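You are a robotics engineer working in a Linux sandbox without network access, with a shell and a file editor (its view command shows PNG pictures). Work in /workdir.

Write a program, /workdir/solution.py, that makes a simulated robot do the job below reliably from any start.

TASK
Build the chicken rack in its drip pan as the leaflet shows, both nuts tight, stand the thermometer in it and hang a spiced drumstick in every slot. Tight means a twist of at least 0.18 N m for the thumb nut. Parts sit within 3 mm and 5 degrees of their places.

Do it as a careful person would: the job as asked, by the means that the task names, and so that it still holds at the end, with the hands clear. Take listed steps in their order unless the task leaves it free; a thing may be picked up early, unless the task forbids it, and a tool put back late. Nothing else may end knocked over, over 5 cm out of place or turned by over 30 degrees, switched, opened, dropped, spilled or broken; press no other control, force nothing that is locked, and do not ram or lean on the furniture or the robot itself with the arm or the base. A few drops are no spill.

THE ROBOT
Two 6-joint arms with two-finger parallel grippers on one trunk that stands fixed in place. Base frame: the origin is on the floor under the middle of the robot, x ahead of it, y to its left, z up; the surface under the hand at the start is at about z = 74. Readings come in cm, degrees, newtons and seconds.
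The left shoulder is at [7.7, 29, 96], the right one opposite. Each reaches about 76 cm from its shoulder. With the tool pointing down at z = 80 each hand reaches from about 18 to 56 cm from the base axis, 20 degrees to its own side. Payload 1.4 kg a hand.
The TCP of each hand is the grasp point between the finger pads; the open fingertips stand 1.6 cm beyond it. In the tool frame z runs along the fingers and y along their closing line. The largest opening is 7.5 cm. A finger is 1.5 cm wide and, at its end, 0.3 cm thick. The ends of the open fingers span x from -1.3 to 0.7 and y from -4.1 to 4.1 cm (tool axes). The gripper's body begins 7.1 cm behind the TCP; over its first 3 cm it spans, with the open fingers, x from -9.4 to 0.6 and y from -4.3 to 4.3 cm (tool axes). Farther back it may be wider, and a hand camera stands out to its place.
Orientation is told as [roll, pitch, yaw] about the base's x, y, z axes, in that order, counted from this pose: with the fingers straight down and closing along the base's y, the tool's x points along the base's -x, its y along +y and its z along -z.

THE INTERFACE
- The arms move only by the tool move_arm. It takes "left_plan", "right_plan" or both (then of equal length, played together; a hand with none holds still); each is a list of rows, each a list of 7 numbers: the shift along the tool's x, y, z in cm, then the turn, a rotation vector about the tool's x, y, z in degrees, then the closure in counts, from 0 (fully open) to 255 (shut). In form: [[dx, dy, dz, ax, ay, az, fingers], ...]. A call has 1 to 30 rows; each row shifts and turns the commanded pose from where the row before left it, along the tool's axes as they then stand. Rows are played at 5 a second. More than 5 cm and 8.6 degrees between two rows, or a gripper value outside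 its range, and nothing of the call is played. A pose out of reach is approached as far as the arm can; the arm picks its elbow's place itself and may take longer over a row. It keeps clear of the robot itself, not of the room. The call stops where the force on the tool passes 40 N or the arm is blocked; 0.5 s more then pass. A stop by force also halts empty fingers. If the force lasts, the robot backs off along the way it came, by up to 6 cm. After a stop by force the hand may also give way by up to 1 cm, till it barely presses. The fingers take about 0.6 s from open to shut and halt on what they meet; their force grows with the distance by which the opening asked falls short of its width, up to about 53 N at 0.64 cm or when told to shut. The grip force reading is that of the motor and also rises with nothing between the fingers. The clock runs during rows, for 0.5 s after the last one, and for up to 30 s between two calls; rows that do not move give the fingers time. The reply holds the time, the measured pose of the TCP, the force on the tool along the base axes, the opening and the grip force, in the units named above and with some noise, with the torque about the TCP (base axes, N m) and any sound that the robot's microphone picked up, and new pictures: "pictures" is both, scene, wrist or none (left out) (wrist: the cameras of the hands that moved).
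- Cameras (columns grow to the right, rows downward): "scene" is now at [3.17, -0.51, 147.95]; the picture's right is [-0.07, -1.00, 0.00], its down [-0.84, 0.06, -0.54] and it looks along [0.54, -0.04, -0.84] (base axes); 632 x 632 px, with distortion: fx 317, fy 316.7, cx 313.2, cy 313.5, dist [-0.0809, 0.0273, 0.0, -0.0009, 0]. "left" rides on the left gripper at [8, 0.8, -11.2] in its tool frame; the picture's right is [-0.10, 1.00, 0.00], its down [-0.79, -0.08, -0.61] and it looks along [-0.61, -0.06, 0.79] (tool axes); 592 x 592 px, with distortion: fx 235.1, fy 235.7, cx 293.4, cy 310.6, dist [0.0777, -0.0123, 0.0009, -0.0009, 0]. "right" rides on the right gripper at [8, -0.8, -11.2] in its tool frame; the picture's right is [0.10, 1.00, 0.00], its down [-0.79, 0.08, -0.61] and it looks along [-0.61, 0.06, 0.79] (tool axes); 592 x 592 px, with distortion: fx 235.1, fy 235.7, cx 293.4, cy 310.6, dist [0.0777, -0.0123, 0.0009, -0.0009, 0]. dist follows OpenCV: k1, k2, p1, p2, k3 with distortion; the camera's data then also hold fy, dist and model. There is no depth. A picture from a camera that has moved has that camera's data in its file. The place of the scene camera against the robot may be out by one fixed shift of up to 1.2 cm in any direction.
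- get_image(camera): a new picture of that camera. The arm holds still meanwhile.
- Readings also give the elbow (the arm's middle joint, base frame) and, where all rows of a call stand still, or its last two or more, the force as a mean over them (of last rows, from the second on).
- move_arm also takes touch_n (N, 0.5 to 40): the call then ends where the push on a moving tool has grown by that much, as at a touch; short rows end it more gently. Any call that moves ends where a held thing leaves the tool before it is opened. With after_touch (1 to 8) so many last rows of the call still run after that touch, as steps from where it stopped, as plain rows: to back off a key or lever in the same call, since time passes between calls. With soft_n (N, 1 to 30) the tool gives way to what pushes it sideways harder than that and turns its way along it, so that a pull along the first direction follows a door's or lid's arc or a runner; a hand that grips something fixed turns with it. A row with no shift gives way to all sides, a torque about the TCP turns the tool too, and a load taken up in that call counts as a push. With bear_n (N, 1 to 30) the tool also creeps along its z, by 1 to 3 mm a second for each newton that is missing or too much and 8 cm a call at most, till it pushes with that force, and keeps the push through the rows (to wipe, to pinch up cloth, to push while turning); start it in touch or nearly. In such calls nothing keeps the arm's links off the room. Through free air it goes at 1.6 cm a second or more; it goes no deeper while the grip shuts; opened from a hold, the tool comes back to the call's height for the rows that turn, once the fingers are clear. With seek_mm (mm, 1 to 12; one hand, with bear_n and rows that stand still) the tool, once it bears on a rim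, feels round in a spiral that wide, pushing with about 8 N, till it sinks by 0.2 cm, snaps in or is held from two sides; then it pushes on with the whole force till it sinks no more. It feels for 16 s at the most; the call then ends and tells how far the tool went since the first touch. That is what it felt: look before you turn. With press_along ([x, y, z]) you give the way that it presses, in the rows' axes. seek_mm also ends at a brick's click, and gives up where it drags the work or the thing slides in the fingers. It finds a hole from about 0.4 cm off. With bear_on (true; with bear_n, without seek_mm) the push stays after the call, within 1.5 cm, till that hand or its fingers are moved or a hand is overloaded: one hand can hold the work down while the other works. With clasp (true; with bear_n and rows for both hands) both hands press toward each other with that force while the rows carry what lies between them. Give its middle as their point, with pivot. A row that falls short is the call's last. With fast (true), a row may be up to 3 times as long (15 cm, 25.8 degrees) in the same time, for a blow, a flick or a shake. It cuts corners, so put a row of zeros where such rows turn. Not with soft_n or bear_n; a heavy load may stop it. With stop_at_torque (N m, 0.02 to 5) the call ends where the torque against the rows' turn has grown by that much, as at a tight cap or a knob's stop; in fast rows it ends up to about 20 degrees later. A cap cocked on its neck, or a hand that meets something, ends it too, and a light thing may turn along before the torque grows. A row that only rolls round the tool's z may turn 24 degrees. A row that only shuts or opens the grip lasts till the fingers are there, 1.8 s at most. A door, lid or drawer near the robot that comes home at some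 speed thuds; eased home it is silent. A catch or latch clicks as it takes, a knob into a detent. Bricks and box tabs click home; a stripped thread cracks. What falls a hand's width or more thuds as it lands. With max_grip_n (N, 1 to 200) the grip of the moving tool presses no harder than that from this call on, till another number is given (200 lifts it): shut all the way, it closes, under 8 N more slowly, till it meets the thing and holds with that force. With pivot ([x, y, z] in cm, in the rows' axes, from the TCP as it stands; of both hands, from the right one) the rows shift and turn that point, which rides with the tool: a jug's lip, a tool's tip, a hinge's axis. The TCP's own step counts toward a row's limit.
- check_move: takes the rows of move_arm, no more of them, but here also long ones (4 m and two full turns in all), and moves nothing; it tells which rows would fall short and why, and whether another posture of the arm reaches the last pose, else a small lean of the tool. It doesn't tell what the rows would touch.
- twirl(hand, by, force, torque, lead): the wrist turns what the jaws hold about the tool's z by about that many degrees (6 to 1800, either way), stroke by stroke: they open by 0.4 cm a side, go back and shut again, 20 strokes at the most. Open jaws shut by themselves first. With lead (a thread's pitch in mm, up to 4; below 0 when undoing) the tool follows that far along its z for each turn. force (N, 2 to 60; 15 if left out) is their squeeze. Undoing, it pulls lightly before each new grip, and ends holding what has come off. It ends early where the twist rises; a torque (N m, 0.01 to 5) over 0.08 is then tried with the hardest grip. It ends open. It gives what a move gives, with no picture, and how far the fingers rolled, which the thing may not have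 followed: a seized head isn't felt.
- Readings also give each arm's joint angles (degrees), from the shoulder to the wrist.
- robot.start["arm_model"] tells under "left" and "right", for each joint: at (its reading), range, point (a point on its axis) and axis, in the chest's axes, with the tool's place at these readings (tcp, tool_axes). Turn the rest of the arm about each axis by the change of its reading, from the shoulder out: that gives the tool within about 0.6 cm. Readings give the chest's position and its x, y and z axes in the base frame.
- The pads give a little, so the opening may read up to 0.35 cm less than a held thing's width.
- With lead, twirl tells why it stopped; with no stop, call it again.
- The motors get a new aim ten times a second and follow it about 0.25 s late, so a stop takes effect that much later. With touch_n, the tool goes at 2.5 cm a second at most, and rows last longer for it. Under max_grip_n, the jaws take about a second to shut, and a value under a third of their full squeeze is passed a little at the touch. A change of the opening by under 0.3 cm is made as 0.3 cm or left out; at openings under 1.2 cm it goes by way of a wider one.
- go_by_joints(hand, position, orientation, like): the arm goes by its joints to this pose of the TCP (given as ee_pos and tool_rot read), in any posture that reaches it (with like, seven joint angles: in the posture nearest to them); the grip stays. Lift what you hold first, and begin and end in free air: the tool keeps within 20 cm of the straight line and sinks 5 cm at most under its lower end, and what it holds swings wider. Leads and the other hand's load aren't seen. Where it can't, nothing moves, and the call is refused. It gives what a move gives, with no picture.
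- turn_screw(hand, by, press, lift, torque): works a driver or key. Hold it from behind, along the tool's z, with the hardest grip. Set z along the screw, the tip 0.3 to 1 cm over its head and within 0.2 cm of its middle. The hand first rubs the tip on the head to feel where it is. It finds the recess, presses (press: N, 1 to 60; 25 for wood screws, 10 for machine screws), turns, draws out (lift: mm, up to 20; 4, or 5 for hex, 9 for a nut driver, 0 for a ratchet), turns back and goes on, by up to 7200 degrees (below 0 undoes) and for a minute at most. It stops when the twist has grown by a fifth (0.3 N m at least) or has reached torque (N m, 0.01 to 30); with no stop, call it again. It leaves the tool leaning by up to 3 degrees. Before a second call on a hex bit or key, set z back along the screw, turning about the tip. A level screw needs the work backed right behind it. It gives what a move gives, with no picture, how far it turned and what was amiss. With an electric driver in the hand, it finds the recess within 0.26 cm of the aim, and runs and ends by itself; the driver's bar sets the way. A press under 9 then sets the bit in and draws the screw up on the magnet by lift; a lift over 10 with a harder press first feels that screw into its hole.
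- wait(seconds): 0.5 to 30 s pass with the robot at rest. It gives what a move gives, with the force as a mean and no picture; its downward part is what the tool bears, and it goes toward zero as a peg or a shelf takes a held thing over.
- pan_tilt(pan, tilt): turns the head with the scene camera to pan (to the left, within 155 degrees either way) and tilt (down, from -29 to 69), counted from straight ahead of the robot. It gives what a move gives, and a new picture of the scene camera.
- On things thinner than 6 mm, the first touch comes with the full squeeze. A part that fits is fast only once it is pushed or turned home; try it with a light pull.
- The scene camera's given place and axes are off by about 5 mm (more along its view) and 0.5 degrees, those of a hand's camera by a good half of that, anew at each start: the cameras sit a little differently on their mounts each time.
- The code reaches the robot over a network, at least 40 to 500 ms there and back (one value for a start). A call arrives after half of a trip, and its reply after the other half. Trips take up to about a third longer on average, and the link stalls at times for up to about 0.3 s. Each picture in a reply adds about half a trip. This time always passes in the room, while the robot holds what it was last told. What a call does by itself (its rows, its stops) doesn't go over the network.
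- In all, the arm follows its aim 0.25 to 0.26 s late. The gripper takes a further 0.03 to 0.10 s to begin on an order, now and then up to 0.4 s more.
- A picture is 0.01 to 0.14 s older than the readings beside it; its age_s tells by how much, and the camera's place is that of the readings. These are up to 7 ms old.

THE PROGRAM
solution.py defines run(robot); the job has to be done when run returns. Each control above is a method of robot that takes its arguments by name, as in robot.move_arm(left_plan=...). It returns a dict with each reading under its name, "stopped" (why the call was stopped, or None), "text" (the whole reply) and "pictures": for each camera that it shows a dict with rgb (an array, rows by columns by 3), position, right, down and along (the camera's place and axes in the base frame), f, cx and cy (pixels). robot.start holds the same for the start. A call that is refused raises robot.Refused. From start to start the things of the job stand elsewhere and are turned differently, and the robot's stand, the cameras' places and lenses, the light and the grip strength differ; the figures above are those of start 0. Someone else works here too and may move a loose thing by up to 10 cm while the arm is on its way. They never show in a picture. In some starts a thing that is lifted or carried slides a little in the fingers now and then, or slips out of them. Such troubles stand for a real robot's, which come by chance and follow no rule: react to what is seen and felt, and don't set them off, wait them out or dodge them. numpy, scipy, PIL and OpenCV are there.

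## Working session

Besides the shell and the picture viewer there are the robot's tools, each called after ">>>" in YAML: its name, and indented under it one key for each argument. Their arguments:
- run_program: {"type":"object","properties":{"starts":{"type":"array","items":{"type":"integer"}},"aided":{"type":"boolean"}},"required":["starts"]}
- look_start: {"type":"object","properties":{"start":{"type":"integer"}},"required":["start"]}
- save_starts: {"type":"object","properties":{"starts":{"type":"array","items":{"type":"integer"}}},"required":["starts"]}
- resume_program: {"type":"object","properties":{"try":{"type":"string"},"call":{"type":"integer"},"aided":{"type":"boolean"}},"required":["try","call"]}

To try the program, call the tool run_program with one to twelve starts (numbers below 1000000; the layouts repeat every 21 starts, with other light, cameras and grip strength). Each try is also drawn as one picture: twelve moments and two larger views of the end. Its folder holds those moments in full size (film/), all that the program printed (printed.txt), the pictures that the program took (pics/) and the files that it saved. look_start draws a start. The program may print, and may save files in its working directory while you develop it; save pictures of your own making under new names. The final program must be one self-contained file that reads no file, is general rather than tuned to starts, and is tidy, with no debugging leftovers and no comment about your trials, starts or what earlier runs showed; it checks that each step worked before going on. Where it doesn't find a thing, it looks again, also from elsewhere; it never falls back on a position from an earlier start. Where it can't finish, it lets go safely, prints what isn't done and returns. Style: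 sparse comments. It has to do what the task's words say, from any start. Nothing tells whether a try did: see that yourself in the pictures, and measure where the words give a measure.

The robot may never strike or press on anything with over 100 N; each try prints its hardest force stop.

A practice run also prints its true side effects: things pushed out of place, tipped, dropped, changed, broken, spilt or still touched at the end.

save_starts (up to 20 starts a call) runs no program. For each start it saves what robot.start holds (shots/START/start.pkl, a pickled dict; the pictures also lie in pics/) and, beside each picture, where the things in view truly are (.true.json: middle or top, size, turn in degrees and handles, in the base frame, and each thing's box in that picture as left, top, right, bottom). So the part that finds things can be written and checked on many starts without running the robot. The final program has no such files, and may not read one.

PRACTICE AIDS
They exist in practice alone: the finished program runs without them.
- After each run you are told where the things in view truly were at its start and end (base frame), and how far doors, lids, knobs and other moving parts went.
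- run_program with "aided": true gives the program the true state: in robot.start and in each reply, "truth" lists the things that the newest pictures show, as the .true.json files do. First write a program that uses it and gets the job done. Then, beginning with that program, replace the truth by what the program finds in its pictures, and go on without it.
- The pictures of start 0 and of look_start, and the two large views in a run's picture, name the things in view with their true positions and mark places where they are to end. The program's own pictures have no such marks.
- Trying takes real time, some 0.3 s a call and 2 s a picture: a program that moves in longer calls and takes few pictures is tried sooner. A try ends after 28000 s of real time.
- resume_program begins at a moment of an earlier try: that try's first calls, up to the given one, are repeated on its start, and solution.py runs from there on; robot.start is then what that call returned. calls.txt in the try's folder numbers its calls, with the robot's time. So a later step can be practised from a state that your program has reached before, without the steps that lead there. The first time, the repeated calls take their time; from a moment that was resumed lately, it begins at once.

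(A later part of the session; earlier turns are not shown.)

>>> run_program:
  starts: [168,169,170,171,173,174,175,177,179,181,183,186]

```text
start 168: the program ran to its end; ended at 2158 s after 1030 calls; force stops 0; side effects: none; picture: runs/040_start168/film.png
truly, at the start (base frame, cm): drip pan middle [49.7, -4.8, 75.0], turned -92.0 degrees; rack upright middle [36.8, -39.0, 82.2], turned -87.0 degrees; rack upright middle [45.5, -37.5, 82.2], turned -61.0 degrees; cross brace middle [44.8, 44.5, 74.6], turned -93.0 degrees; slotted rail middle [59.7, 33.6, 75.0], turned -98.0 degrees; oven thermometer middle [34.4, -49.8, 75.8], turned 75.0 degrees; spiced drumstick middle [36.7, 16.1, 76.5], turned 178.0 degrees; spiced drumstick middle [43.7, 15.8, 76.5], turned 178.0 degrees; spiced drumstick middle [50.7, 15.6, 76.5], turned 178.0 degrees; spiced drumstick middle [57.7, 15.3, 76.5], turned 178.0 degrees; spiced drumstick middle [64.6, 15.0, 76.5], turned 178.0 degrees; spiced drumstick middle [35.9, -22.5, 76.5], turned -2.0 degrees; spiced drumstick middle [42.9, -22.7, 76.5], turned -2.0 degrees; spiced drumstick middle [49.9, -23.0, 76.5], turned -2.0 degrees; spiced drumstick middle [56.8, -23.3, 76.5], turned -2.0 degrees; spiced drumstick middle [63.8, -23.6, 76.5], turned -2.0 degrees
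truly, at the end (base frame, cm): drip pan middle [43.8, -3.5, 75.0], turned -93.0 degrees; rack upright middle [30.4, -2.9, 82.6], turned -93.0 degrees; rack upright middle [57.1, -4.1, 82.6], turned -93.0 degrees; cross brace middle [43.8, -3.5, 76.2], turned -92.0 degrees; slotted rail middle [43.7, -3.5, 90.2], turned -92.0 degrees; oven thermometer middle [43.8, -3.4, 88.3], turned 160.0 degrees; spiced drumstick middle [53.2, -0.5, 85.0], turned 21.0 degrees; spiced drumstick middle [48.5, -0.3, 85.0], turned 20.0 degrees; spiced drumstick middle [43.9, -0.1, 85.0], turned 14.0 degrees; spiced drumstick middle [39.4, 0.0, 85.0], turned 9.0 degrees; spiced drumstick middle [34.8, 0.2, 85.0], turned 33.0 degrees; spiced drumstick middle [48.3, -7.1, 85.0], turned 155.0 degrees; spiced drumstick middle [52.8, -7.3, 85.0], turned 142.0 degrees; spiced drumstick middle [43.8, -6.8, 85.0], turned 154.0 degrees; spiced drumstick middle [39.1, -6.5, 85.0], turned 166.0 degrees; spiced drumstick middle [34.5, -6.4, 85.0], turned 142.0 degrees
The rack is built and loaded.

start 169: the program ran to its end; ended at 2073 s after 1069 calls; force stops 0; side effects: none; picture: runs/040_start169/film.png
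truly, at the start (base frame, cm): drip pan middle [52.9, -3.8, 75.0], turned -91.0 degrees; rack upright middle [38.3, -43.2, 82.2], turned -84.0 degrees; rack upright middle [44.0, -41.0, 82.2], turned -90.0 degrees; cross brace middle [54.1, 44.0, 74.6], turned -76.0 degrees; slotted rail middle [46.7, 32.2, 75.0], turned -94.0 degrees; oven thermometer middle [51.7, -47.4, 75.8], turned 64.0 degrees; spiced drumstick middle [37.5, 14.5, 76.5], turned -178.0 degrees; spiced drumstick middle [44.5, 14.8, 76.5], turned -178.0 degrees; spiced drumstick middle [51.5, 15.1, 76.5], turned -178.0 degrees; spiced drumstick middle [58.4, 15.4, 76.5], turned -178.0 degrees; spiced drumstick middle [65.4, 15.7, 76.5], turned -178.0 degrees; spiced drumstick middle [36.9, -25.7, 76.5], turned 4.0 degrees; spiced drumstick middle [43.9, -25.2, 76.5], turned 4.0 degrees; spiced drumstick middle [50.8, -24.8, 76.5], turned 4.0 degrees; spiced drumstick middle [57.8, -24.3, 76.5], turned 4.0 degrees; spiced drumstick middle [64.8, -23.8, 76.5], turned 4.0 degrees
truly, at the end (base frame, cm): drip pan middle [43.5, -4.4, 75.0], turned -90.0 degrees; rack upright middle [30.1, -4.4, 82.6], turned -90.0 degrees; rack upright middle [56.8, -4.5, 82.6], turned -90.0 degrees; cross brace middle [43.5, -4.4, 76.2], turned -90.0 degrees; slotted rail middle [43.5, -4.4, 90.2], turned -90.0 degrees; oven thermometer middle [43.5, -4.4, 88.3], turned 171.0 degrees; spiced drumstick middle [52.8, -1.0, 85.0], turned 73.0 degrees; spiced drumstick middle [47.9, -1.0, 85.0], turned 30.0 degrees; spiced drumstick middle [43.6, -1.2, 85.0], turned 11.0 degrees; spiced drumstick middle [38.7, -1.1, 85.0], turned -24.0 degrees; spiced drumstick middle [34.3, -1.1, 85.0], turned 36.0 degrees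; spiced drumstick middle [52.7, -7.8, 85.0], turned 105.0 degrees; spiced drumstick middle [47.9, -7.9, 85.0], turned 159.0 degrees; spiced drumstick middle [43.6, -7.8, 85.0], turned 156.0 degrees; spiced drumstick middle [38.8, -7.8, 85.0], turned -168.0 degrees; spiced drumstick middle [34.2, -7.9, 85.0], turned 144.0 degrees
The rack is built and loaded.

start 170: the program ran to its end; ended at 725 s after 318 calls; force stops 0; side effects: none; picture: runs/040_start170/film.png
truly, at the start (base frame, cm): drip pan middle [38.6, -5.4, 75.0], turned -92.0 degrees; rack upright middle [27.5, -38.2, 82.2], turned -77.0 degrees; rack upright middle [36.4, -46.1, 82.2], turned -78.0 degrees; cross brace middle [34.5, 45.5, 74.6], turned 106.0 degrees; slotted rail middle [39.2, 32.8, 75.0], turned -89.0 degrees; oven thermometer middle [44.4, -35.5, 75.8], turned 157.0 degrees; spiced drumstick middle [24.1, 17.1, 76.5], turned 178.0 degrees; spiced drumstick middle [31.1, 16.9, 76.5], turned 178.0 degrees; spiced drumstick middle [38.1, 16.7, 76.5], turned 178.0 degrees; spiced drumstick middle [45.1, 16.5, 76.5], turned 178.0 degrees; spiced drumstick middle [52.1, 16.2, 76.5], turned 178.0 degrees; spiced drumstick middle [26.5, -22.7, 76.5], turned 0.0 degrees; spiced drumstick middle [33.5, -22.7, 76.5], turned 0.0 degrees; spiced drumstick middle [40.5, -22.7, 76.5], turned 0.0 degrees; spiced drumstick middle [47.5, -22.7, 76.5], turned 0.0 degrees; spiced drumstick middle [54.5, -22.7, 76.5], turned 0.0 degrees
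truly, at the end (base frame, cm): drip pan middle [38.6, -5.5, 75.0], turned -92.0 degrees; rack upright middle [25.2, -5.1, 82.6], turned -92.0 degrees; rack upright middle [52.0, -5.8, 82.6], turned -92.0 degrees; cross brace middle [38.6, -5.5, 76.9], turned 89.0 degrees; slotted rail middle [35.4, 35.3, 75.0], turned -89.0 degrees; oven thermometer middle [44.4, -35.5, 75.8], turned 157.0 degrees; spiced drumstick middle [24.1, 17.1, 76.5], turned 178.0 degrees; spiced drumstick middle [31.1, 16.9, 76.5], turned 178.0 degrees; spiced drumstick middle [38.1, 16.7, 76.5], turned 178.0 degrees; spiced drumstick middle [45.1, 16.5, 76.5], turned 178.0 degrees; spiced drumstick middle [52.1, 16.2, 76.5], turned 178.0 degrees; spiced drumstick middle [26.5, -22.7, 76.5], turned 0.0 degrees; spiced drumstick middle [33.5, -22.7, 76.5], turned 0.0 degrees; spiced drumstick middle [40.5, -22.7, 76.5], turned 0.0 degrees; spiced drumstick middle [47.5, -22.7, 76.5], turned 0.0 degrees; spiced drumstick middle [54.5, -22.7, 76.5], turned 0.0 degrees
Trouble with the brace: the brace does not sit right.
Trouble with the brace: the fingers missed the brace.
Trouble with the brace: the fingers missed the brace.
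Trouble with the brace: index -1 is out of bounds for axis 0 with size 0.
Trouble with the brace: index -1 is out of bounds for axis 0 with size 0.
Trouble with the brace: index -1 is out of bounds for axis 0 with size 0.
Trouble with the brace: index -1 is out of bounds for axis 0 with size 0.
Not done: the brace, the rail, the near nut, the far nut, the thermometer, drumstick 1, drumstick 2, drumstick 3, drumstick 4, drumstick 5, drumstick 6, drumstick 7, drumstick 8, drumstick 9, drumstick 10, the last check (index -1 is out of bounds for axis 0 with size 0).

start 171: the program ran to its end; ended at 1837 s after 977 calls; force stops 0; side effects: none; picture: runs/040_start171/film.png
truly, at the start (base frame, cm): drip pan middle [44.9, -10.4, 75.0], turned 87.0 degrees; rack upright middle [33.7, -47.5, 82.2], turned -79.0 degrees; rack upright middle [40.3, -46.7, 82.2], turned -92.0 degrees; cross brace middle [49.4, 39.4, 74.6], turned -87.0 degrees; slotted rail middle [43.9, 29.3, 75.0], turned -93.0 degrees; oven thermometer middle [27.2, -47.7, 75.8], turned 6.0 degrees; spiced drumstick middle [32.9, 14.6, 76.5], turned 176.0 degrees; spiced drumstick middle [39.9, 14.1, 76.5], turned 176.0 degrees; spiced drumstick middle [46.9, 13.7, 76.5], turned 176.0 degrees; spiced drumstick middle [53.9, 13.2, 76.5], turned 176.0 degrees; spiced drumstick middle [60.9, 12.8, 76.5], turned 176.0 degrees; spiced drumstick middle [31.8, -28.9, 76.5], turned -5.0 degrees; spiced drumstick middle [38.7, -29.5, 76.5], turned -5.0 degrees; spiced drumstick middle [45.7, -30.2, 76.5], turned -5.0 degrees; spiced drumstick middle [52.7, -30.8, 76.5], turned -5.0 degrees; spiced drumstick middle [59.6, -31.4, 76.5], turned -5.0 degrees
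truly, at the end (base frame, cm): drip pan middle [44.9, -10.4, 75.0], turned 87.0 degrees; rack upright middle [31.5, -9.7, 82.6], turned -93.0 degrees; rack upright middle [58.2, -11.2, 82.6], turned -93.0 degrees; cross brace middle [44.9, -10.5, 76.2], turned -93.0 degrees; slotted rail middle [44.8, -10.4, 90.2], turned -93.0 degrees; oven thermometer middle [44.8, -10.4, 88.3], turned 49.0 degrees; spiced drumstick middle [40.4, -6.9, 85.0], turned -27.0 degrees; spiced drumstick middle [45.0, -7.2, 85.0], turned 8.0 degrees; spiced drumstick middle [54.3, -7.6, 85.0], turned 20.0 degrees; spiced drumstick middle [49.8, -7.3, 85.0], turned 20.0 degrees; spiced drumstick middle [35.9, -6.6, 85.0], turned 69.0 degrees; spiced drumstick middle [49.4, -14.2, 85.0], turned 141.0 degrees; spiced drumstick middle [54.0, -14.5, 85.0], turned 141.0 degrees; spiced drumstick middle [44.6, -14.0, 85.0], turned 177.0 degrees; spiced drumstick middle [39.9, -13.7, 85.0], turned 177.0 degrees; spiced drumstick middle [35.4, -13.5, 85.0], turned 177.0 degrees
The rack is built and loaded.

start 173: the program ran to its end; ended at 1890 s after 1028 calls; force stops 0; side effects: none; picture: runs/040_start173/film.png
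truly, at the start (base frame, cm): drip pan middle [52.7, -2.4, 75.0], turned -90.0 degrees; rack upright middle [36.1, -40.2, 82.2], turned -79.0 degrees; rack upright middle [51.5, -38.9, 82.2], turned -113.0 degrees; cross brace middle [52.6, 44.3, 74.6], turned -104.0 degrees; slotted rail middle [49.0, 32.7, 75.0], turned -89.0 degrees; oven thermometer middle [69.1, -44.7, 75.8], turned 134.0 degrees; spiced drumstick middle [36.9, 16.6, 76.5], turned -177.0 degrees; spiced drumstick middle [43.8, 16.9, 76.5], turned -177.0 degrees; spiced drumstick middle [50.8, 17.2, 76.5], turned -177.0 degrees; spiced drumstick middle [57.8, 17.5, 76.5], turned -177.0 degrees; spiced drumstick middle [64.8, 17.8, 76.5], turned -177.0 degrees; spiced drumstick middle [35.5, -24.9, 76.5], turned 3.0 degrees; spiced drumstick middle [42.4, -24.6, 76.5], turned 3.0 degrees; spiced drumstick middle [49.4, -24.2, 76.5], turned 3.0 degrees; spiced drumstick middle [56.4, -23.9, 76.5], turned 3.0 degrees; spiced drumstick middle [63.4, -23.5, 76.5], turned 3.0 degrees
truly, at the end (base frame, cm): drip pan middle [45.1, -3.7, 75.0], turned -89.0 degrees; rack upright middle [31.8, -3.9, 82.6], turned 91.0 degrees; rack upright middle [58.4, -3.5, 82.6], turned -89.0 degrees; cross brace middle [45.1, -3.7, 76.2], turned -89.0 degrees; slotted rail middle [45.1, -3.7, 90.2], turned -89.0 degrees; oven thermometer middle [45.1, -3.7, 88.3], turned 153.0 degrees; spiced drumstick middle [40.4, -0.4, 85.0], turned 1.0 degrees; spiced drumstick middle [54.3, -0.1, 85.0], turned 25.0 degrees; spiced drumstick middle [45.1, -0.4, 85.0], turned 13.0 degrees; spiced drumstick middle [49.7, -0.3, 85.0], turned 25.0 degrees; spiced drumstick middle [35.8, -0.6, 85.0], turned 37.0 degrees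; spiced drumstick middle [54.4, -6.8, 85.0], turned 135.0 degrees; spiced drumstick middle [49.9, -7.0, 85.0], turned 122.0 degrees; spiced drumstick middle [45.3, -7.1, 85.0], turned 157.0 degrees; spiced drumstick middle [40.6, -7.2, 85.0], turned 169.0 degrees; spiced drumstick middle [35.9, -7.4, 85.0], turned -167.0 degrees
Trouble with the far nut: the nut is not where it was.
The rack is built and loaded.

start 174: the program ran to its end; ended at 719 s after 347 calls; force stops 0; side effects: none; picture: runs/040_start174/film.png
truly, at the start (base frame, cm): drip pan middle [43.4, -1.7, 75.0], turned -82.0 degrees; rack upright middle [33.7, -42.7, 82.2], turned -86.0 degrees; rack upright middle [41.5, -38.2, 82.2], turned -68.0 degrees; cross brace middle [50.2, 43.3, 74.6], turned 97.0 degrees; slotted rail middle [44.9, 33.7, 75.0], turned -86.0 degrees; oven thermometer middle [57.1, -52.3, 75.8], turned -41.0 degrees; spiced drumstick middle [31.2, 17.5, 76.5], turned -179.0 degrees; spiced drumstick middle [38.2, 17.6, 76.5], turned -179.0 degrees; spiced drumstick middle [45.2, 17.7, 76.5], turned -179.0 degrees; spiced drumstick middle [52.2, 17.8, 76.5], turned -179.0 degrees; spiced drumstick middle [59.2, 17.9, 76.5], turned -179.0 degrees; spiced drumstick middle [31.8, -22.0, 76.5], turned 1.0 degrees; spiced drumstick middle [38.8, -21.9, 76.5], turned 1.0 degrees; spiced drumstick middle [45.8, -21.7, 76.5], turned 1.0 degrees; spiced drumstick middle [52.8, -21.6, 76.5], turned 1.0 degrees; spiced drumstick middle [59.8, -21.4, 76.5], turned 1.0 degrees
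truly, at the end (base frame, cm): drip pan middle [43.4, -1.6, 75.0], turned -82.0 degrees; rack upright middle [30.1, -3.4, 82.6], turned 98.0 degrees; rack upright middle [56.7, 0.3, 82.6], turned -82.0 degrees; cross brace middle [43.3, -1.5, 76.9], turned 98.0 degrees; slotted rail middle [44.9, 33.7, 75.0], turned -86.0 degrees; oven thermometer middle [57.1, -52.3, 75.8], turned -41.0 degrees; spiced drumstick middle [31.2, 17.5, 76.5], turned -179.0 degrees; spiced drumstick middle [38.2, 17.6, 76.5], turned -179.0 degrees; spiced drumstick middle [45.2, 17.7, 76.5], turned -179.0 degrees; spiced drumstick middle [52.2, 17.8, 76.5], turned -179.0 degrees; spiced drumstick middle [59.2, 17.9, 76.5], turned -179.0 degrees; spiced drumstick middle [31.8, -22.0, 76.5], turned 1.0 degrees; spiced drumstick middle [38.8, -21.9, 76.5], turned 1.0 degrees; spiced drumstick middle [45.8, -21.7, 76.5], turned 1.0 degrees; spiced drumstick middle [52.8, -21.6, 76.5], turned 1.0 degrees; spiced drumstick middle [59.8, -21.4, 76.5], turned 1.0 degrees
Trouble with the brace: the brace does not sit right.
Trouble with the brace: the fingers missed the brace.
Trouble with the brace: the fingers missed the brace.
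Trouble with the brace: the fingers missed the brace.
Trouble with the brace: the fingers missed the brace.
Trouble with the brace: the fingers missed the brace.
Trouble with the brace: the fingers missed the brace.
Not done: the brace, the rail, the near nut, the far nut, the thermometer, drumstick 1, drumstick 2, drumstick 3, drumstick 4, drumstick 5, drumstick 6, drumstick 7, drumstick 8, drumstick 9, drumstick 10, the last check (the fingers missed the brace).

start 175: the program ran to its end; ended at 2027 s after 974 calls; force stops 0; side effects: none; picture: runs/040_start175/film.png
truly, at the start (base frame, cm): drip pan middle [41.0, -2.2, 75.0], turned 98.0 degrees; rack upright middle [25.9, -44.6, 82.2], turned -115.0 degrees; rack upright middle [38.8, -41.1, 82.2], turned -103.0 degrees; cross brace middle [50.2, 44.7, 74.6], turned -77.0 degrees; slotted rail middle [48.3, 33.0, 75.0], turned -93.0 degrees; oven thermometer middle [61.8, -41.9, 75.8], turned 28.0 degrees; spiced drumstick middle [25.9, 17.3, 76.5], turned -178.0 degrees; spiced drumstick middle [32.9, 17.6, 76.5], turned -178.0 degrees; spiced drumstick middle [39.9, 17.8, 76.5], turned -178.0 degrees; spiced drumstick middle [46.9, 18.0, 76.5], turned -178.0 degrees; spiced drumstick middle [53.9, 18.2, 76.5], turned -178.0 degrees; spiced drumstick middle [24.7, -25.1, 76.5], turned 1.0 degrees; spiced drumstick middle [31.7, -24.9, 76.5], turned 1.0 degrees; spiced drumstick middle [38.7, -24.7, 76.5], turned 1.0 degrees; spiced drumstick middle [45.7, -24.5, 76.5], turned 1.0 degrees; spiced drumstick middle [52.7, -24.4, 76.5], turned 1.0 degrees
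truly, at the end (base frame, cm): drip pan middle [40.9, -2.4, 75.0], turned 97.0 degrees; rack upright middle [54.2, -0.6, 82.6], turned 97.0 degrees; rack upright middle [27.6, -4.1, 82.6], turned -83.0 degrees; cross brace middle [40.9, -2.4, 76.2], turned -83.0 degrees; slotted rail middle [40.9, -2.4, 90.2], turned -82.0 degrees; oven thermometer middle [40.9, -2.4, 88.3], turned 129.0 degrees; spiced drumstick middle [31.1, -0.2, 85.0], turned -30.0 degrees; spiced drumstick middle [35.8, 0.4, 85.0], turned -30.0 degrees; spiced drumstick middle [40.4, 1.1, 85.0], turned 8.0 degrees; spiced drumstick middle [45.0, 1.7, 85.0], turned 18.0 degrees; spiced drumstick middle [49.5, 2.4, 85.0], turned 19.0 degrees; spiced drumstick middle [41.3, -5.9, 85.0], turned -172.0 degrees; spiced drumstick middle [46.0, -5.2, 85.0], turned 152.0 degrees; spiced drumstick middle [50.4, -4.5, 85.0], turned 152.0 degrees; spiced drumstick middle [36.6, -6.5, 85.0], turned -172.0 degrees; spiced drumstick middle [32.1, -7.1, 85.0], turned -172.0 degrees
The rack is built and loaded.

start 177: the program ran to its end; ended at 2321 s after 1235 calls; force stops 0; side effects: none; picture: runs/040_start177/film.png
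truly, at the start (base frame, cm): drip pan middle [54.0, -5.2, 75.0], turned -91.0 degrees; rack upright middle [43.6, -42.5, 82.2], turned -102.0 degrees; rack upright middle [51.6, -43.8, 82.2], turned -66.0 degrees; cross brace middle [55.3, 40.6, 74.6], turned 83.0 degrees; slotted rail middle [56.1, 29.7, 75.0], turned -85.0 degrees; oven thermometer middle [76.5, -47.3, 75.8], turned 105.0 degrees; spiced drumstick middle [41.5, 14.6, 76.5], turned 180.0 degrees; spiced drumstick middle [48.5, 14.6, 76.5], turned 180.0 degrees; spiced drumstick middle [55.5, 14.6, 76.5], turned 180.0 degrees; spiced drumstick middle [62.5, 14.5, 76.5], turned 180.0 degrees; spiced drumstick middle [69.5, 14.5, 76.5], turned 180.0 degrees; spiced drumstick middle [40.3, -25.1, 76.5], turned -1.0 degrees; spiced drumstick middle [47.3, -25.3, 76.5], turned -1.0 degrees; spiced drumstick middle [54.3, -25.4, 76.5], turned -1.0 degrees; spiced drumstick middle [61.3, -25.6, 76.5], turned -1.0 degrees; spiced drumstick middle [68.3, -25.7, 76.5], turned -1.0 degrees
truly, at the end (base frame, cm): drip pan middle [46.2, -5.2, 75.0], turned -91.0 degrees; rack upright middle [59.5, -5.3, 82.6], turned -91.0 degrees; rack upright middle [32.8, -5.2, 82.6], turned -91.0 degrees; cross brace middle [46.2, -5.3, 76.2], turned 90.0 degrees; slotted rail middle [46.1, -5.2, 90.2], turned -90.0 degrees; oven thermometer middle [46.2, -5.2, 88.3], turned -141.0 degrees; spiced drumstick middle [50.6, -1.9, 85.0], turned 26.0 degrees; spiced drumstick middle [46.1, -1.8, 85.0], turned 12.0 degrees; spiced drumstick middle [55.4, -1.8, 85.0], turned 23.0 degrees; spiced drumstick middle [41.4, -1.8, 85.0], turned -25.0 degrees; spiced drumstick middle [36.9, -1.7, 85.0], turned -23.0 degrees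; spiced drumstick middle [55.4, -8.7, 85.0], turned 120.0 degrees; spiced drumstick middle [50.8, -8.8, 85.0], turned 144.0 degrees; spiced drumstick middle [46.2, -8.7, 85.0], turned 156.0 degrees; spiced drumstick middle [41.4, -8.5, 85.0], turned -168.0 degrees; spiced drumstick middle [36.8, -8.6, 85.0], turned 156.0 degrees
Trouble with the far nut: the nut is not where it was.
The rack is built and loaded.

start 179: the program ran to its end; ended at 2052 s after 1137 calls; force stops 0; side effects: none; picture: runs/040_start179/film.png
truly, at the start (base frame, cm): drip pan middle [46.7, -2.4, 75.0], turned -91.0 degrees; rack upright middle [32.1, -36.5, 82.2], turned -68.0 degrees; rack upright middle [42.8, -38.5, 82.2], turned -83.0 degrees; cross brace middle [40.6, 44.3, 74.6], turned -93.0 degrees; slotted rail middle [43.8, 33.8, 75.0], turned -86.0 degrees; oven thermometer middle [67.5, -39.6, 75.8], turned -35.0 degrees; spiced drumstick middle [32.6, 18.1, 76.5], turned 176.0 degrees; spiced drumstick middle [39.6, 17.7, 76.5], turned 176.0 degrees; spiced drumstick middle [46.6, 17.2, 76.5], turned 176.0 degrees; spiced drumstick middle [53.6, 16.8, 76.5], turned 176.0 degrees; spiced drumstick middle [60.5, 16.4, 76.5], turned 176.0 degrees; spiced drumstick middle [32.8, -22.7, 76.5], turned 6.0 degrees; spiced drumstick middle [39.8, -22.0, 76.5], turned 6.0 degrees; spiced drumstick middle [46.7, -21.2, 76.5], turned 6.0 degrees; spiced drumstick middle [53.7, -20.4, 76.5], turned 6.0 degrees; spiced drumstick middle [60.6, -19.6, 76.5], turned 6.0 degrees
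truly, at the end (base frame, cm): drip pan middle [46.8, -2.4, 75.0], turned -91.0 degrees; rack upright middle [33.4, -2.3, 82.6], turned -91.0 degrees; rack upright middle [60.1, -2.5, 82.6], turned -91.0 degrees; cross brace middle [46.8, -2.5, 76.2], turned -90.0 degrees; slotted rail middle [46.7, -2.4, 90.2], turned -90.0 degrees; oven thermometer middle [46.7, -2.4, 88.3], turned 99.0 degrees; spiced drumstick middle [42.1, 0.9, 85.0], turned 12.0 degrees; spiced drumstick middle [46.9, 0.9, 85.0], turned 23.0 degrees; spiced drumstick middle [55.9, 0.9, 85.0], turned 26.0 degrees; spiced drumstick middle [51.4, 0.9, 85.0], turned 24.0 degrees; spiced drumstick middle [37.5, 1.0, 85.0], turned 108.0 degrees; spiced drumstick middle [56.0, -5.9, 85.0], turned 120.0 degrees; spiced drumstick middle [46.8, -5.9, 85.0], turned 156.0 degrees; spiced drumstick middle [51.4, -6.0, 85.0], turned 143.0 degrees; spiced drumstick middle [42.2, -5.8, 85.0], turned 168.0 degrees; spiced drumstick middle [37.6, -5.8, 85.0], turned -168.0 degrees
Trouble with the brace: stopped in row 8 (left hand): the held thing left the tool; the commanded pose is now the measured one.
The rack is built and loaded.

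start 181: the program ran to its end; ended at 2236 s after 1170 calls; force stops 0; side effects: none; picture: runs/040_start181/film.png
truly, at the start (base frame, cm): drip pan middle [48.9, -3.3, 75.0], turned -90.0 degrees; rack upright middle [33.9, -43.8, 82.2], turned -93.0 degrees; rack upright middle [39.0, -43.0, 82.2], turned -94.0 degrees; cross brace middle [44.3, 44.1, 74.6], turned -85.0 degrees; slotted rail middle [47.8, 33.7, 75.0], turned -90.0 degrees; oven thermometer middle [66.1, -52.1, 75.8], turned -152.0 degrees; spiced drumstick middle [34.7, 16.6, 76.5], turned -174.0 degrees; spiced drumstick middle [41.7, 17.4, 76.5], turned -174.0 degrees; spiced drumstick middle [48.6, 18.2, 76.5], turned -174.0 degrees; spiced drumstick middle [55.6, 19.0, 76.5], turned -174.0 degrees; spiced drumstick middle [62.5, 19.8, 76.5], turned -174.0 degrees; spiced drumstick middle [37.4, -24.7, 76.5], turned 2.0 degrees; spiced drumstick middle [44.4, -24.5, 76.5], turned 2.0 degrees; spiced drumstick middle [51.4, -24.3, 76.5], turned 2.0 degrees; spiced drumstick middle [58.4, -24.1, 76.5], turned 2.0 degrees; spiced drumstick middle [65.4, -23.8, 76.5], turned 2.0 degrees
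truly, at the end (base frame, cm): drip pan middle [44.0, -3.9, 75.0], turned -90.0 degrees; rack upright middle [30.6, -4.0, 82.6], turned -90.0 degrees; rack upright middle [57.3, -3.8, 82.6], turned -90.0 degrees; cross brace middle [43.9, -3.9, 76.2], turned -90.0 degrees; slotted rail middle [43.9, -3.9, 90.2], turned -90.0 degrees; oven thermometer middle [44.0, -3.8, 88.3], turned 135.0 degrees; spiced drumstick middle [48.6, -0.6, 85.0], turned 23.0 degrees; spiced drumstick middle [44.0, -0.7, 85.0], turned 23.0 degrees; spiced drumstick middle [39.3, -0.6, 85.0], turned 12.0 degrees; spiced drumstick middle [53.1, -0.5, 85.0], turned 25.0 degrees; spiced drumstick middle [34.7, -0.6, 85.0], turned 12.0 degrees; spiced drumstick middle [53.1, -7.3, 85.0], turned 145.0 degrees; spiced drumstick middle [48.5, -7.3, 85.0], turned 157.0 degrees; spiced drumstick middle [44.1, -7.4, 85.0], turned 156.0 degrees; spiced drumstick middle [39.2, -7.3, 85.0], turned -168.0 degrees; spiced drumstick middle [34.6, -7.4, 85.0], turned 156.0 degrees
Trouble with the far nut: the nut did not go in.
The rack is built and loaded.

start 183: the program ran to its end; ended at 1986 s after 1017 calls; force stops 0; side effects: none; picture: runs/040_start183/film.png
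truly, at the start (base frame, cm): drip pan middle [45.1, -3.2, 75.0], turned -90.0 degrees; rack upright middle [32.1, -45.6, 82.2], turned -89.0 degrees; rack upright middle [39.5, -39.9, 82.2], turned -89.0 degrees; cross brace middle [43.2, 41.9, 74.6], turned -86.0 degrees; slotted rail middle [56.4, 31.0, 75.0], turned -96.0 degrees; oven thermometer middle [65.3, -33.4, 75.8], turned 122.0 degrees; spiced drumstick middle [33.2, 14.8, 76.5], turned -180.0 degrees; spiced drumstick middle [40.2, 14.8, 76.5], turned -180.0 degrees; spiced drumstick middle [47.2, 14.8, 76.5], turned -180.0 degrees; spiced drumstick middle [54.2, 14.8, 76.5], turned -180.0 degrees; spiced drumstick middle [61.2, 14.8, 76.5], turned -180.0 degrees; spiced drumstick middle [29.4, -25.4, 76.5], turned 4.0 degrees; spiced drumstick middle [36.4, -24.9, 76.5], turned 4.0 degrees; spiced drumstick middle [43.4, -24.5, 76.5], turned 4.0 degrees; spiced drumstick middle [50.3, -24.0, 76.5], turned 4.0 degrees; spiced drumstick middle [57.3, -23.5, 76.5], turned 4.0 degrees
truly, at the end (base frame, cm): drip pan middle [45.1, -3.3, 75.0], turned -90.0 degrees; rack upright middle [31.8, -3.2, 82.6], turned -91.0 degrees; rack upright middle [58.5, -3.3, 82.6], turned -91.0 degrees; cross brace middle [45.1, -3.3, 76.2], turned -90.0 degrees; slotted rail middle [45.1, -3.2, 90.2], turned -90.0 degrees; oven thermometer middle [45.1, -3.3, 88.3], turned 165.0 degrees; spiced drumstick middle [40.5, 0.1, 85.0], turned -25.0 degrees; spiced drumstick middle [45.3, 0.2, 85.0], turned 12.0 degrees; spiced drumstick middle [54.3, 0.2, 85.0], turned 23.0 degrees; spiced drumstick middle [49.8, 0.1, 85.0], turned 23.0 degrees; spiced drumstick middle [35.9, 0.1, 85.0], turned -25.0 degrees; spiced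 drumstick middle [44.9, -6.8, 85.0], turned 155.0 degrees; spiced drumstick middle [49.5, -6.7, 85.0], turned 156.0 degrees; spiced drumstick middle [54.4, -6.7, 85.0], turned 120.0 degrees; spiced drumstick middle [40.6, -6.7, 85.0], turned 168.0 degrees; spiced drumstick middle [35.8, -6.7, 85.0], turned -168.0 degrees
The rack is built and loaded.

start 186: the program ran to its end; ended at 1751 s after 956 calls; force stops 0; side effects: none; picture: runs/040_start186/film.png
truly, at the start (base frame, cm): drip pan middle [37.3, -1.6, 75.0], turned -89.0 degrees; rack upright middle [25.3, -45.1, 82.2], turned -70.0 degrees; rack upright middle [43.4, -42.5, 82.2], turned -77.0 degrees; cross brace middle [44.3, 45.6, 74.6], turned -91.0 degrees; slotted rail middle [46.4, 34.6, 75.0], turned -93.0 degrees; oven thermometer middle [63.8, -45.3, 75.8], turned 141.0 degrees; spiced drumstick middle [24.4, 19.3, 76.5], turned 177.0 degrees; spiced drumstick middle [31.4, 19.0, 76.5], turned 177.0 degrees; spiced drumstick middle [38.4, 18.6, 76.5], turned 177.0 degrees; spiced drumstick middle [45.4, 18.3, 76.5], turned 177.0 degrees; spiced drumstick middle [52.4, 18.0, 76.5], turned 177.0 degrees; spiced drumstick middle [26.5, -26.1, 76.5], turned 1.0 degrees; spiced drumstick middle [33.5, -26.0, 76.5], turned 1.0 degrees; spiced drumstick middle [40.5, -25.9, 76.5], turned 1.0 degrees; spiced drumstick middle [47.5, -25.7, 76.5], turned 1.0 degrees; spiced drumstick middle [54.5, -25.6, 76.5], turned 1.0 degrees
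truly, at the end (base frame, cm): drip pan middle [37.2, -1.7, 75.0], turned -89.0 degrees; rack upright middle [23.9, -1.9, 82.6], turned -90.0 degrees; rack upright middle [50.6, -1.6, 82.6], turned -90.0 degrees; cross brace middle [37.3, -1.8, 76.2], turned -89.0 degrees; slotted rail middle [37.2, -1.7, 90.2], turned -89.0 degrees; oven thermometer middle [37.2, -1.7, 88.3], turned 136.0 degrees; spiced drumstick middle [27.8, 1.6, 85.0], turned -24.0 degrees; spiced drumstick middle [32.4, 1.6, 85.0], turned -24.0 degrees; spiced drumstick middle [37.0, 1.6, 85.0], turned -24.0 degrees; spiced drumstick middle [41.7, 1.7, 85.0], turned 13.0 degrees; spiced drumstick middle [46.3, 1.8, 85.0], turned 24.0 degrees; spiced drumstick middle [37.2, -5.2, 85.0], turned -179.0 degrees; spiced drumstick middle [41.9, -5.1, 85.0], turned 169.0 degrees; spiced drumstick middle [46.6, -5.0, 85.0], turned 158.0 degrees; spiced drumstick middle [32.7, -5.4, 85.0], turned -179.0 degrees; spiced drumstick middle [27.9, -5.3, 85.0], turned -167.0 degrees
The rack is built and loaded.
```

```bash
cd /workdir
grep -n "^def \|^class \|    def " src/l_job.py src/k_carry.py src/j_look.py src/i_grasp.py src/h_motion.py | head -150; ls runs/040_start170 runs/040_start170/film; cat runs/040_start170/printed.txt
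```

```text
src/l_job.py:20:def bridging(T, half, near, far):
src/l_job.py:25:class Job(Carrier):
src/l_job.py:31:    def in_pan(self, *point):
src/l_job.py:34:    def post(self, end):
src/l_job.py:37:    def across(self, height, level):
src/l_job.py:43:    def watch(self, arm, points, *unlike):
src/l_job.py:49:    def descent(self, tip):
src/l_job.py:54:    def level(self, T, tip):
src/l_job.py:62:    def hover(self, entry, aside, cameras, within, tip):
src/l_job.py:66:        def place():
src/l_job.py:83:    def seat(self, entry, cameras, within, tip=(0, 0, 0), size=(0.25, 0.25, 0), swing=0):
src/l_job.py:87:        def height():
src/l_job.py:107:    def check(self, thing, goal, cameras, tips, within):
src/l_job.py:121:    def leave(self, goal, cameras, tips):
src/l_job.py:124:    def review(self, thing):
src/l_job.py:132:    def jostle(self):
src/l_job.py:138:    def shift_pan(self, goal):
src/l_job.py:151:    def place_pan(self):
src/l_job.py:163:    def fit_upright(self, end):
src/l_job.py:164:        def goal():
src/l_job.py:175:    def fit_brace(self):
src/l_job.py:176:        def goal(near=0.0, far=0.0):
src/l_job.py:179:        def way():
src/l_job.py:215:    def check_brace(self, brace, goal):
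src/l_job.py:231:    def fit_rail(self):
src/l_job.py:232:        def goal():
src/l_job.py:235:        def onto(end, near, far):
src/l_job.py:248:    def rack_part(self, kind, point):
src/l_job.py:252:    def feel_stud(self, entry, cameras):
src/l_job.py:268:    def fit_nut(self, end):
src/l_job.py:269:        def goal(height=0.0):
src/l_job.py:289:    def tighten(self, nut, goal):
src/l_job.py:304:        def tool(a):
src/l_job.py:307:        def now():
src/l_job.py:310:        def swing(to, rest=0, push=None, aside=0 * Z):
src/l_job.py:317:        def locate():
src/l_job.py:323:        def take_hold(look):
src/l_job.py:344:        def tight():
src/l_job.py:347:        def screw():
src/l_job.py:385:    def fit_thermometer(self):
src/l_job.py:386:        def goal(height=0.0):
src/l_job.py:399:    def slide_in(self, goal):
src/l_job.py:427:    def push_home(self, thing, goal):
src/l_job.py:434:        def tool(out, height=0.3):
src/l_job.py:437:        def room(T):
src/l_job.py:461:    def hang_drumstick(self, side, x):
src/l_job.py:464:        def goal(out=KNOB_OUT, height=0.0):
src/l_job.py:468:        def off():
src/l_job.py:471:        def hanging():
src/l_job.py:474:        def check(cameras):
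src/l_job.py:496:    def look_over(self):
src/l_job.py:511:    def steps(self):
src/l_job.py:524:    def open_steps(self):
src/l_job.py:533:    def attempt(self, action):
src/l_job.py:542:    def work(self):
src/l_job.py:551:    def build(self):
src/k_carry.py:11:def cheapest(hops):
src/k_carry.py:15:def from_above(T):
src/k_carry.py:19:class Carrier(Observer):
src/k_carry.py:22:    def options(self, thing, way, slack, keys=None):
src/k_carry.py:27:    def pickups(self, thing):
src/k_carry.py:44:    def hops(thing, starts, ends, way):
src/k_carry.py:49:    def detour(self, thing, starts, ends):
src/k_carry.py:69:    def make_way(self, thing):
src/k_carry.py:85:    def put_back(self):
src/k_carry.py:92:    def plan(self, things, way):
src/k_carry.py:108:    def replan(self, way, swing=np.eye(4), raised=0.0):
src/k_carry.py:118:    def slid(self, before):
src/k_carry.py:121:    def aim(self, T):
src/k_carry.py:124:    def miss(self, T, tip=(0, 0, 0)):
src/k_carry.py:127:    def take(self, hop):
src/k_carry.py:130:        def target(back):
src/k_carry.py:160:    def let_go(self, parent=None):
src/k_carry.py:169:    def set_down(self, swing=np.eye(4)):
src/k_carry.py:182:    def draw_near(self):
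src/k_carry.py:193:    def discard(self):
src/k_carry.py:205:    def candidates(self, kind, goal):
src/k_carry.py:215:    def bring(self, kind, way):
src/k_carry.py:244:    def withdraw(self, arm):
src/k_carry.py:260:    def recover(self, dropped, afresh):
src/j_look.py:12:class Observer:
src/j_look.py:13:    def __init__(self, robot):
src/j_look.py:20:    def picture(self, camera):
src/j_look.py:24:    def look(self, cameras, *things):
src/j_look.py:27:    def confirm(self, cameras, *things):
src/j_look.py:38:    def park(self, arm):
src/j_look.py:42:    def free_arm(self, point):
src/j_look.py:45:    def face(self, arm, points, near, far, lowest=35, unlike=()):
src/j_look.py:74:    def accept(self, things, found, least):
src/j_look.py:78:        def apart(other, T):
src/j_look.py:92:    def scan(self, views, kinds, centre=(55, 0), radius=65):
src/j_look.py:99:    def tour(self, arm, points):
src/j_look.py:110:    def survey(self):
src/j_look.py:132:    def on_top(self, x, y):
src/j_look.py:136:    def inspect(self, thing):
src/j_look.py:148:    def overlook(self, centre, height):
src/j_look.py:167:    def seek(self, thing):
src/i_grasp.py:9:def fan(point, closing, width, depths, cost, step=8):
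src/i_grasp.py:34:def spins(kind, T):
src/i_grasp.py:44:def strain(q):
src/i_grasp.py:50:def reaches(arm, thing, way, slack, grips):
src/i_grasp.py:91:def sweep(arm, nut, centre, grip, elbow=0):
src/i_grasp.py:103:def room_for(world, thing, T):
src/i_grasp.py:111:def resting_places(world, thing, rests):
src/h_motion.py:18:class Trouble(Exception):
src/h_motion.py:22:class Dropped(Trouble):
src/h_motion.py:26:def eased(n):
src/h_motion.py:30:class Arm:
src/h_motion.py:33:    def __init__(self, robot, world, hand):
src/h_motion.py:42:    def q(self):
src/h_motion.py:46:    def aim(self):
src/h_motion.py:50:    def tool(self):
src/h_motion.py:54:    def load(self):
src/h_motion.py:58:    def width(self):
src/h_motion.py:62:    def force(self):
src/h_motion.py:65:    def solve(self, T):
src/h_motion.py:68:    def balls(self, hand, postures, own):
src/h_motion.py:74:    def clearance(self, postures, width=None, skip=(), load=None, apart=1.5, enough=MARGIN + 1):
src/h_motion.py:92:    def allowed(self, postures, own, enough):
src/h_motion.py:100:    def wariness(self, postures):
src/h_motion.py:104:    def route(self, goal):
src/h_motion.py:109:        def free(a, b):
src/h_motion.py:118:        def nearest(tree, q):
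src/h_motion.py:144:    def call(self, control, **arguments):
src/h_motion.py:159:    def rebase(self):
src/h_motion.py:168:    def play(self, aims, rest=0, **options):
src/h_motion.py:187:    def lead(self, q, side):
src/h_motion.py:194:    def expect(self, mass):
src/h_motion.py:198:    def learn(self, moved, run):
src/h_motion.py:214:    def follow(self, path, rest=1, push=None, point=(0, 0, 0), **options):
src/h_motion.py:230:    def travel(self, goal):
src/h_motion.py:239:    def glide(self, goal, pace=0.7, push=None, point=(0, 0, 0)):
src/h_motion.py:250:    def shift(self, way):
src/h_motion.py:255:    def rates(self, point):
src/h_motion.py:258:    def settle(self, goal, point, within, along=Z, tries=5):
src/h_motion.py:274:    def nudge(self, step):
src/h_motion.py:281:    def dip(self, depth, point):
src/h_motion.py:286:    def stir(self, goal, point, size, force, swing=0):
src/h_motion.py:297:    def press(self, force, point=PAD):
src/h_motion.py:301:    def jaws(self, width, force=200):
runs/040_start170:
calls.txt
film
film.png
pics
printed.txt
solution.py

runs/040_start170/film:
00_0s.png
01_39s.png
02_73s.png
03_98s.png
04_143s.png
05_209s.png
06_292s.png
07_403s.png
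08_510s.png
09_577s.png
10_666s.png
11_725s.png
Trouble with the brace: the brace does not sit right.
Trouble with the brace: the fingers missed the brace.
Trouble with the brace: the fingers missed the brace.
Trouble with the brace: index -1 is out of bounds for axis 0 with size 0.
Trouble with the brace: index -1 is out of bounds for axis 0 with size 0.
Trouble with the brace: index -1 is out of bounds for axis 0 with size 0.
Trouble with the brace: index -1 is out of bounds for axis 0 with size 0.
Not done: the brace, the rail, the near nut, the far nut, the thermometer, drumstick 1, drumstick 2, drumstick 3, drumstick 4, drumstick 5, drumstick 6, drumstick 7, drumstick 8, drumstick 9, drumstick 10, the last check (index -1 is out of bounds for axis 0 with size 0).
```

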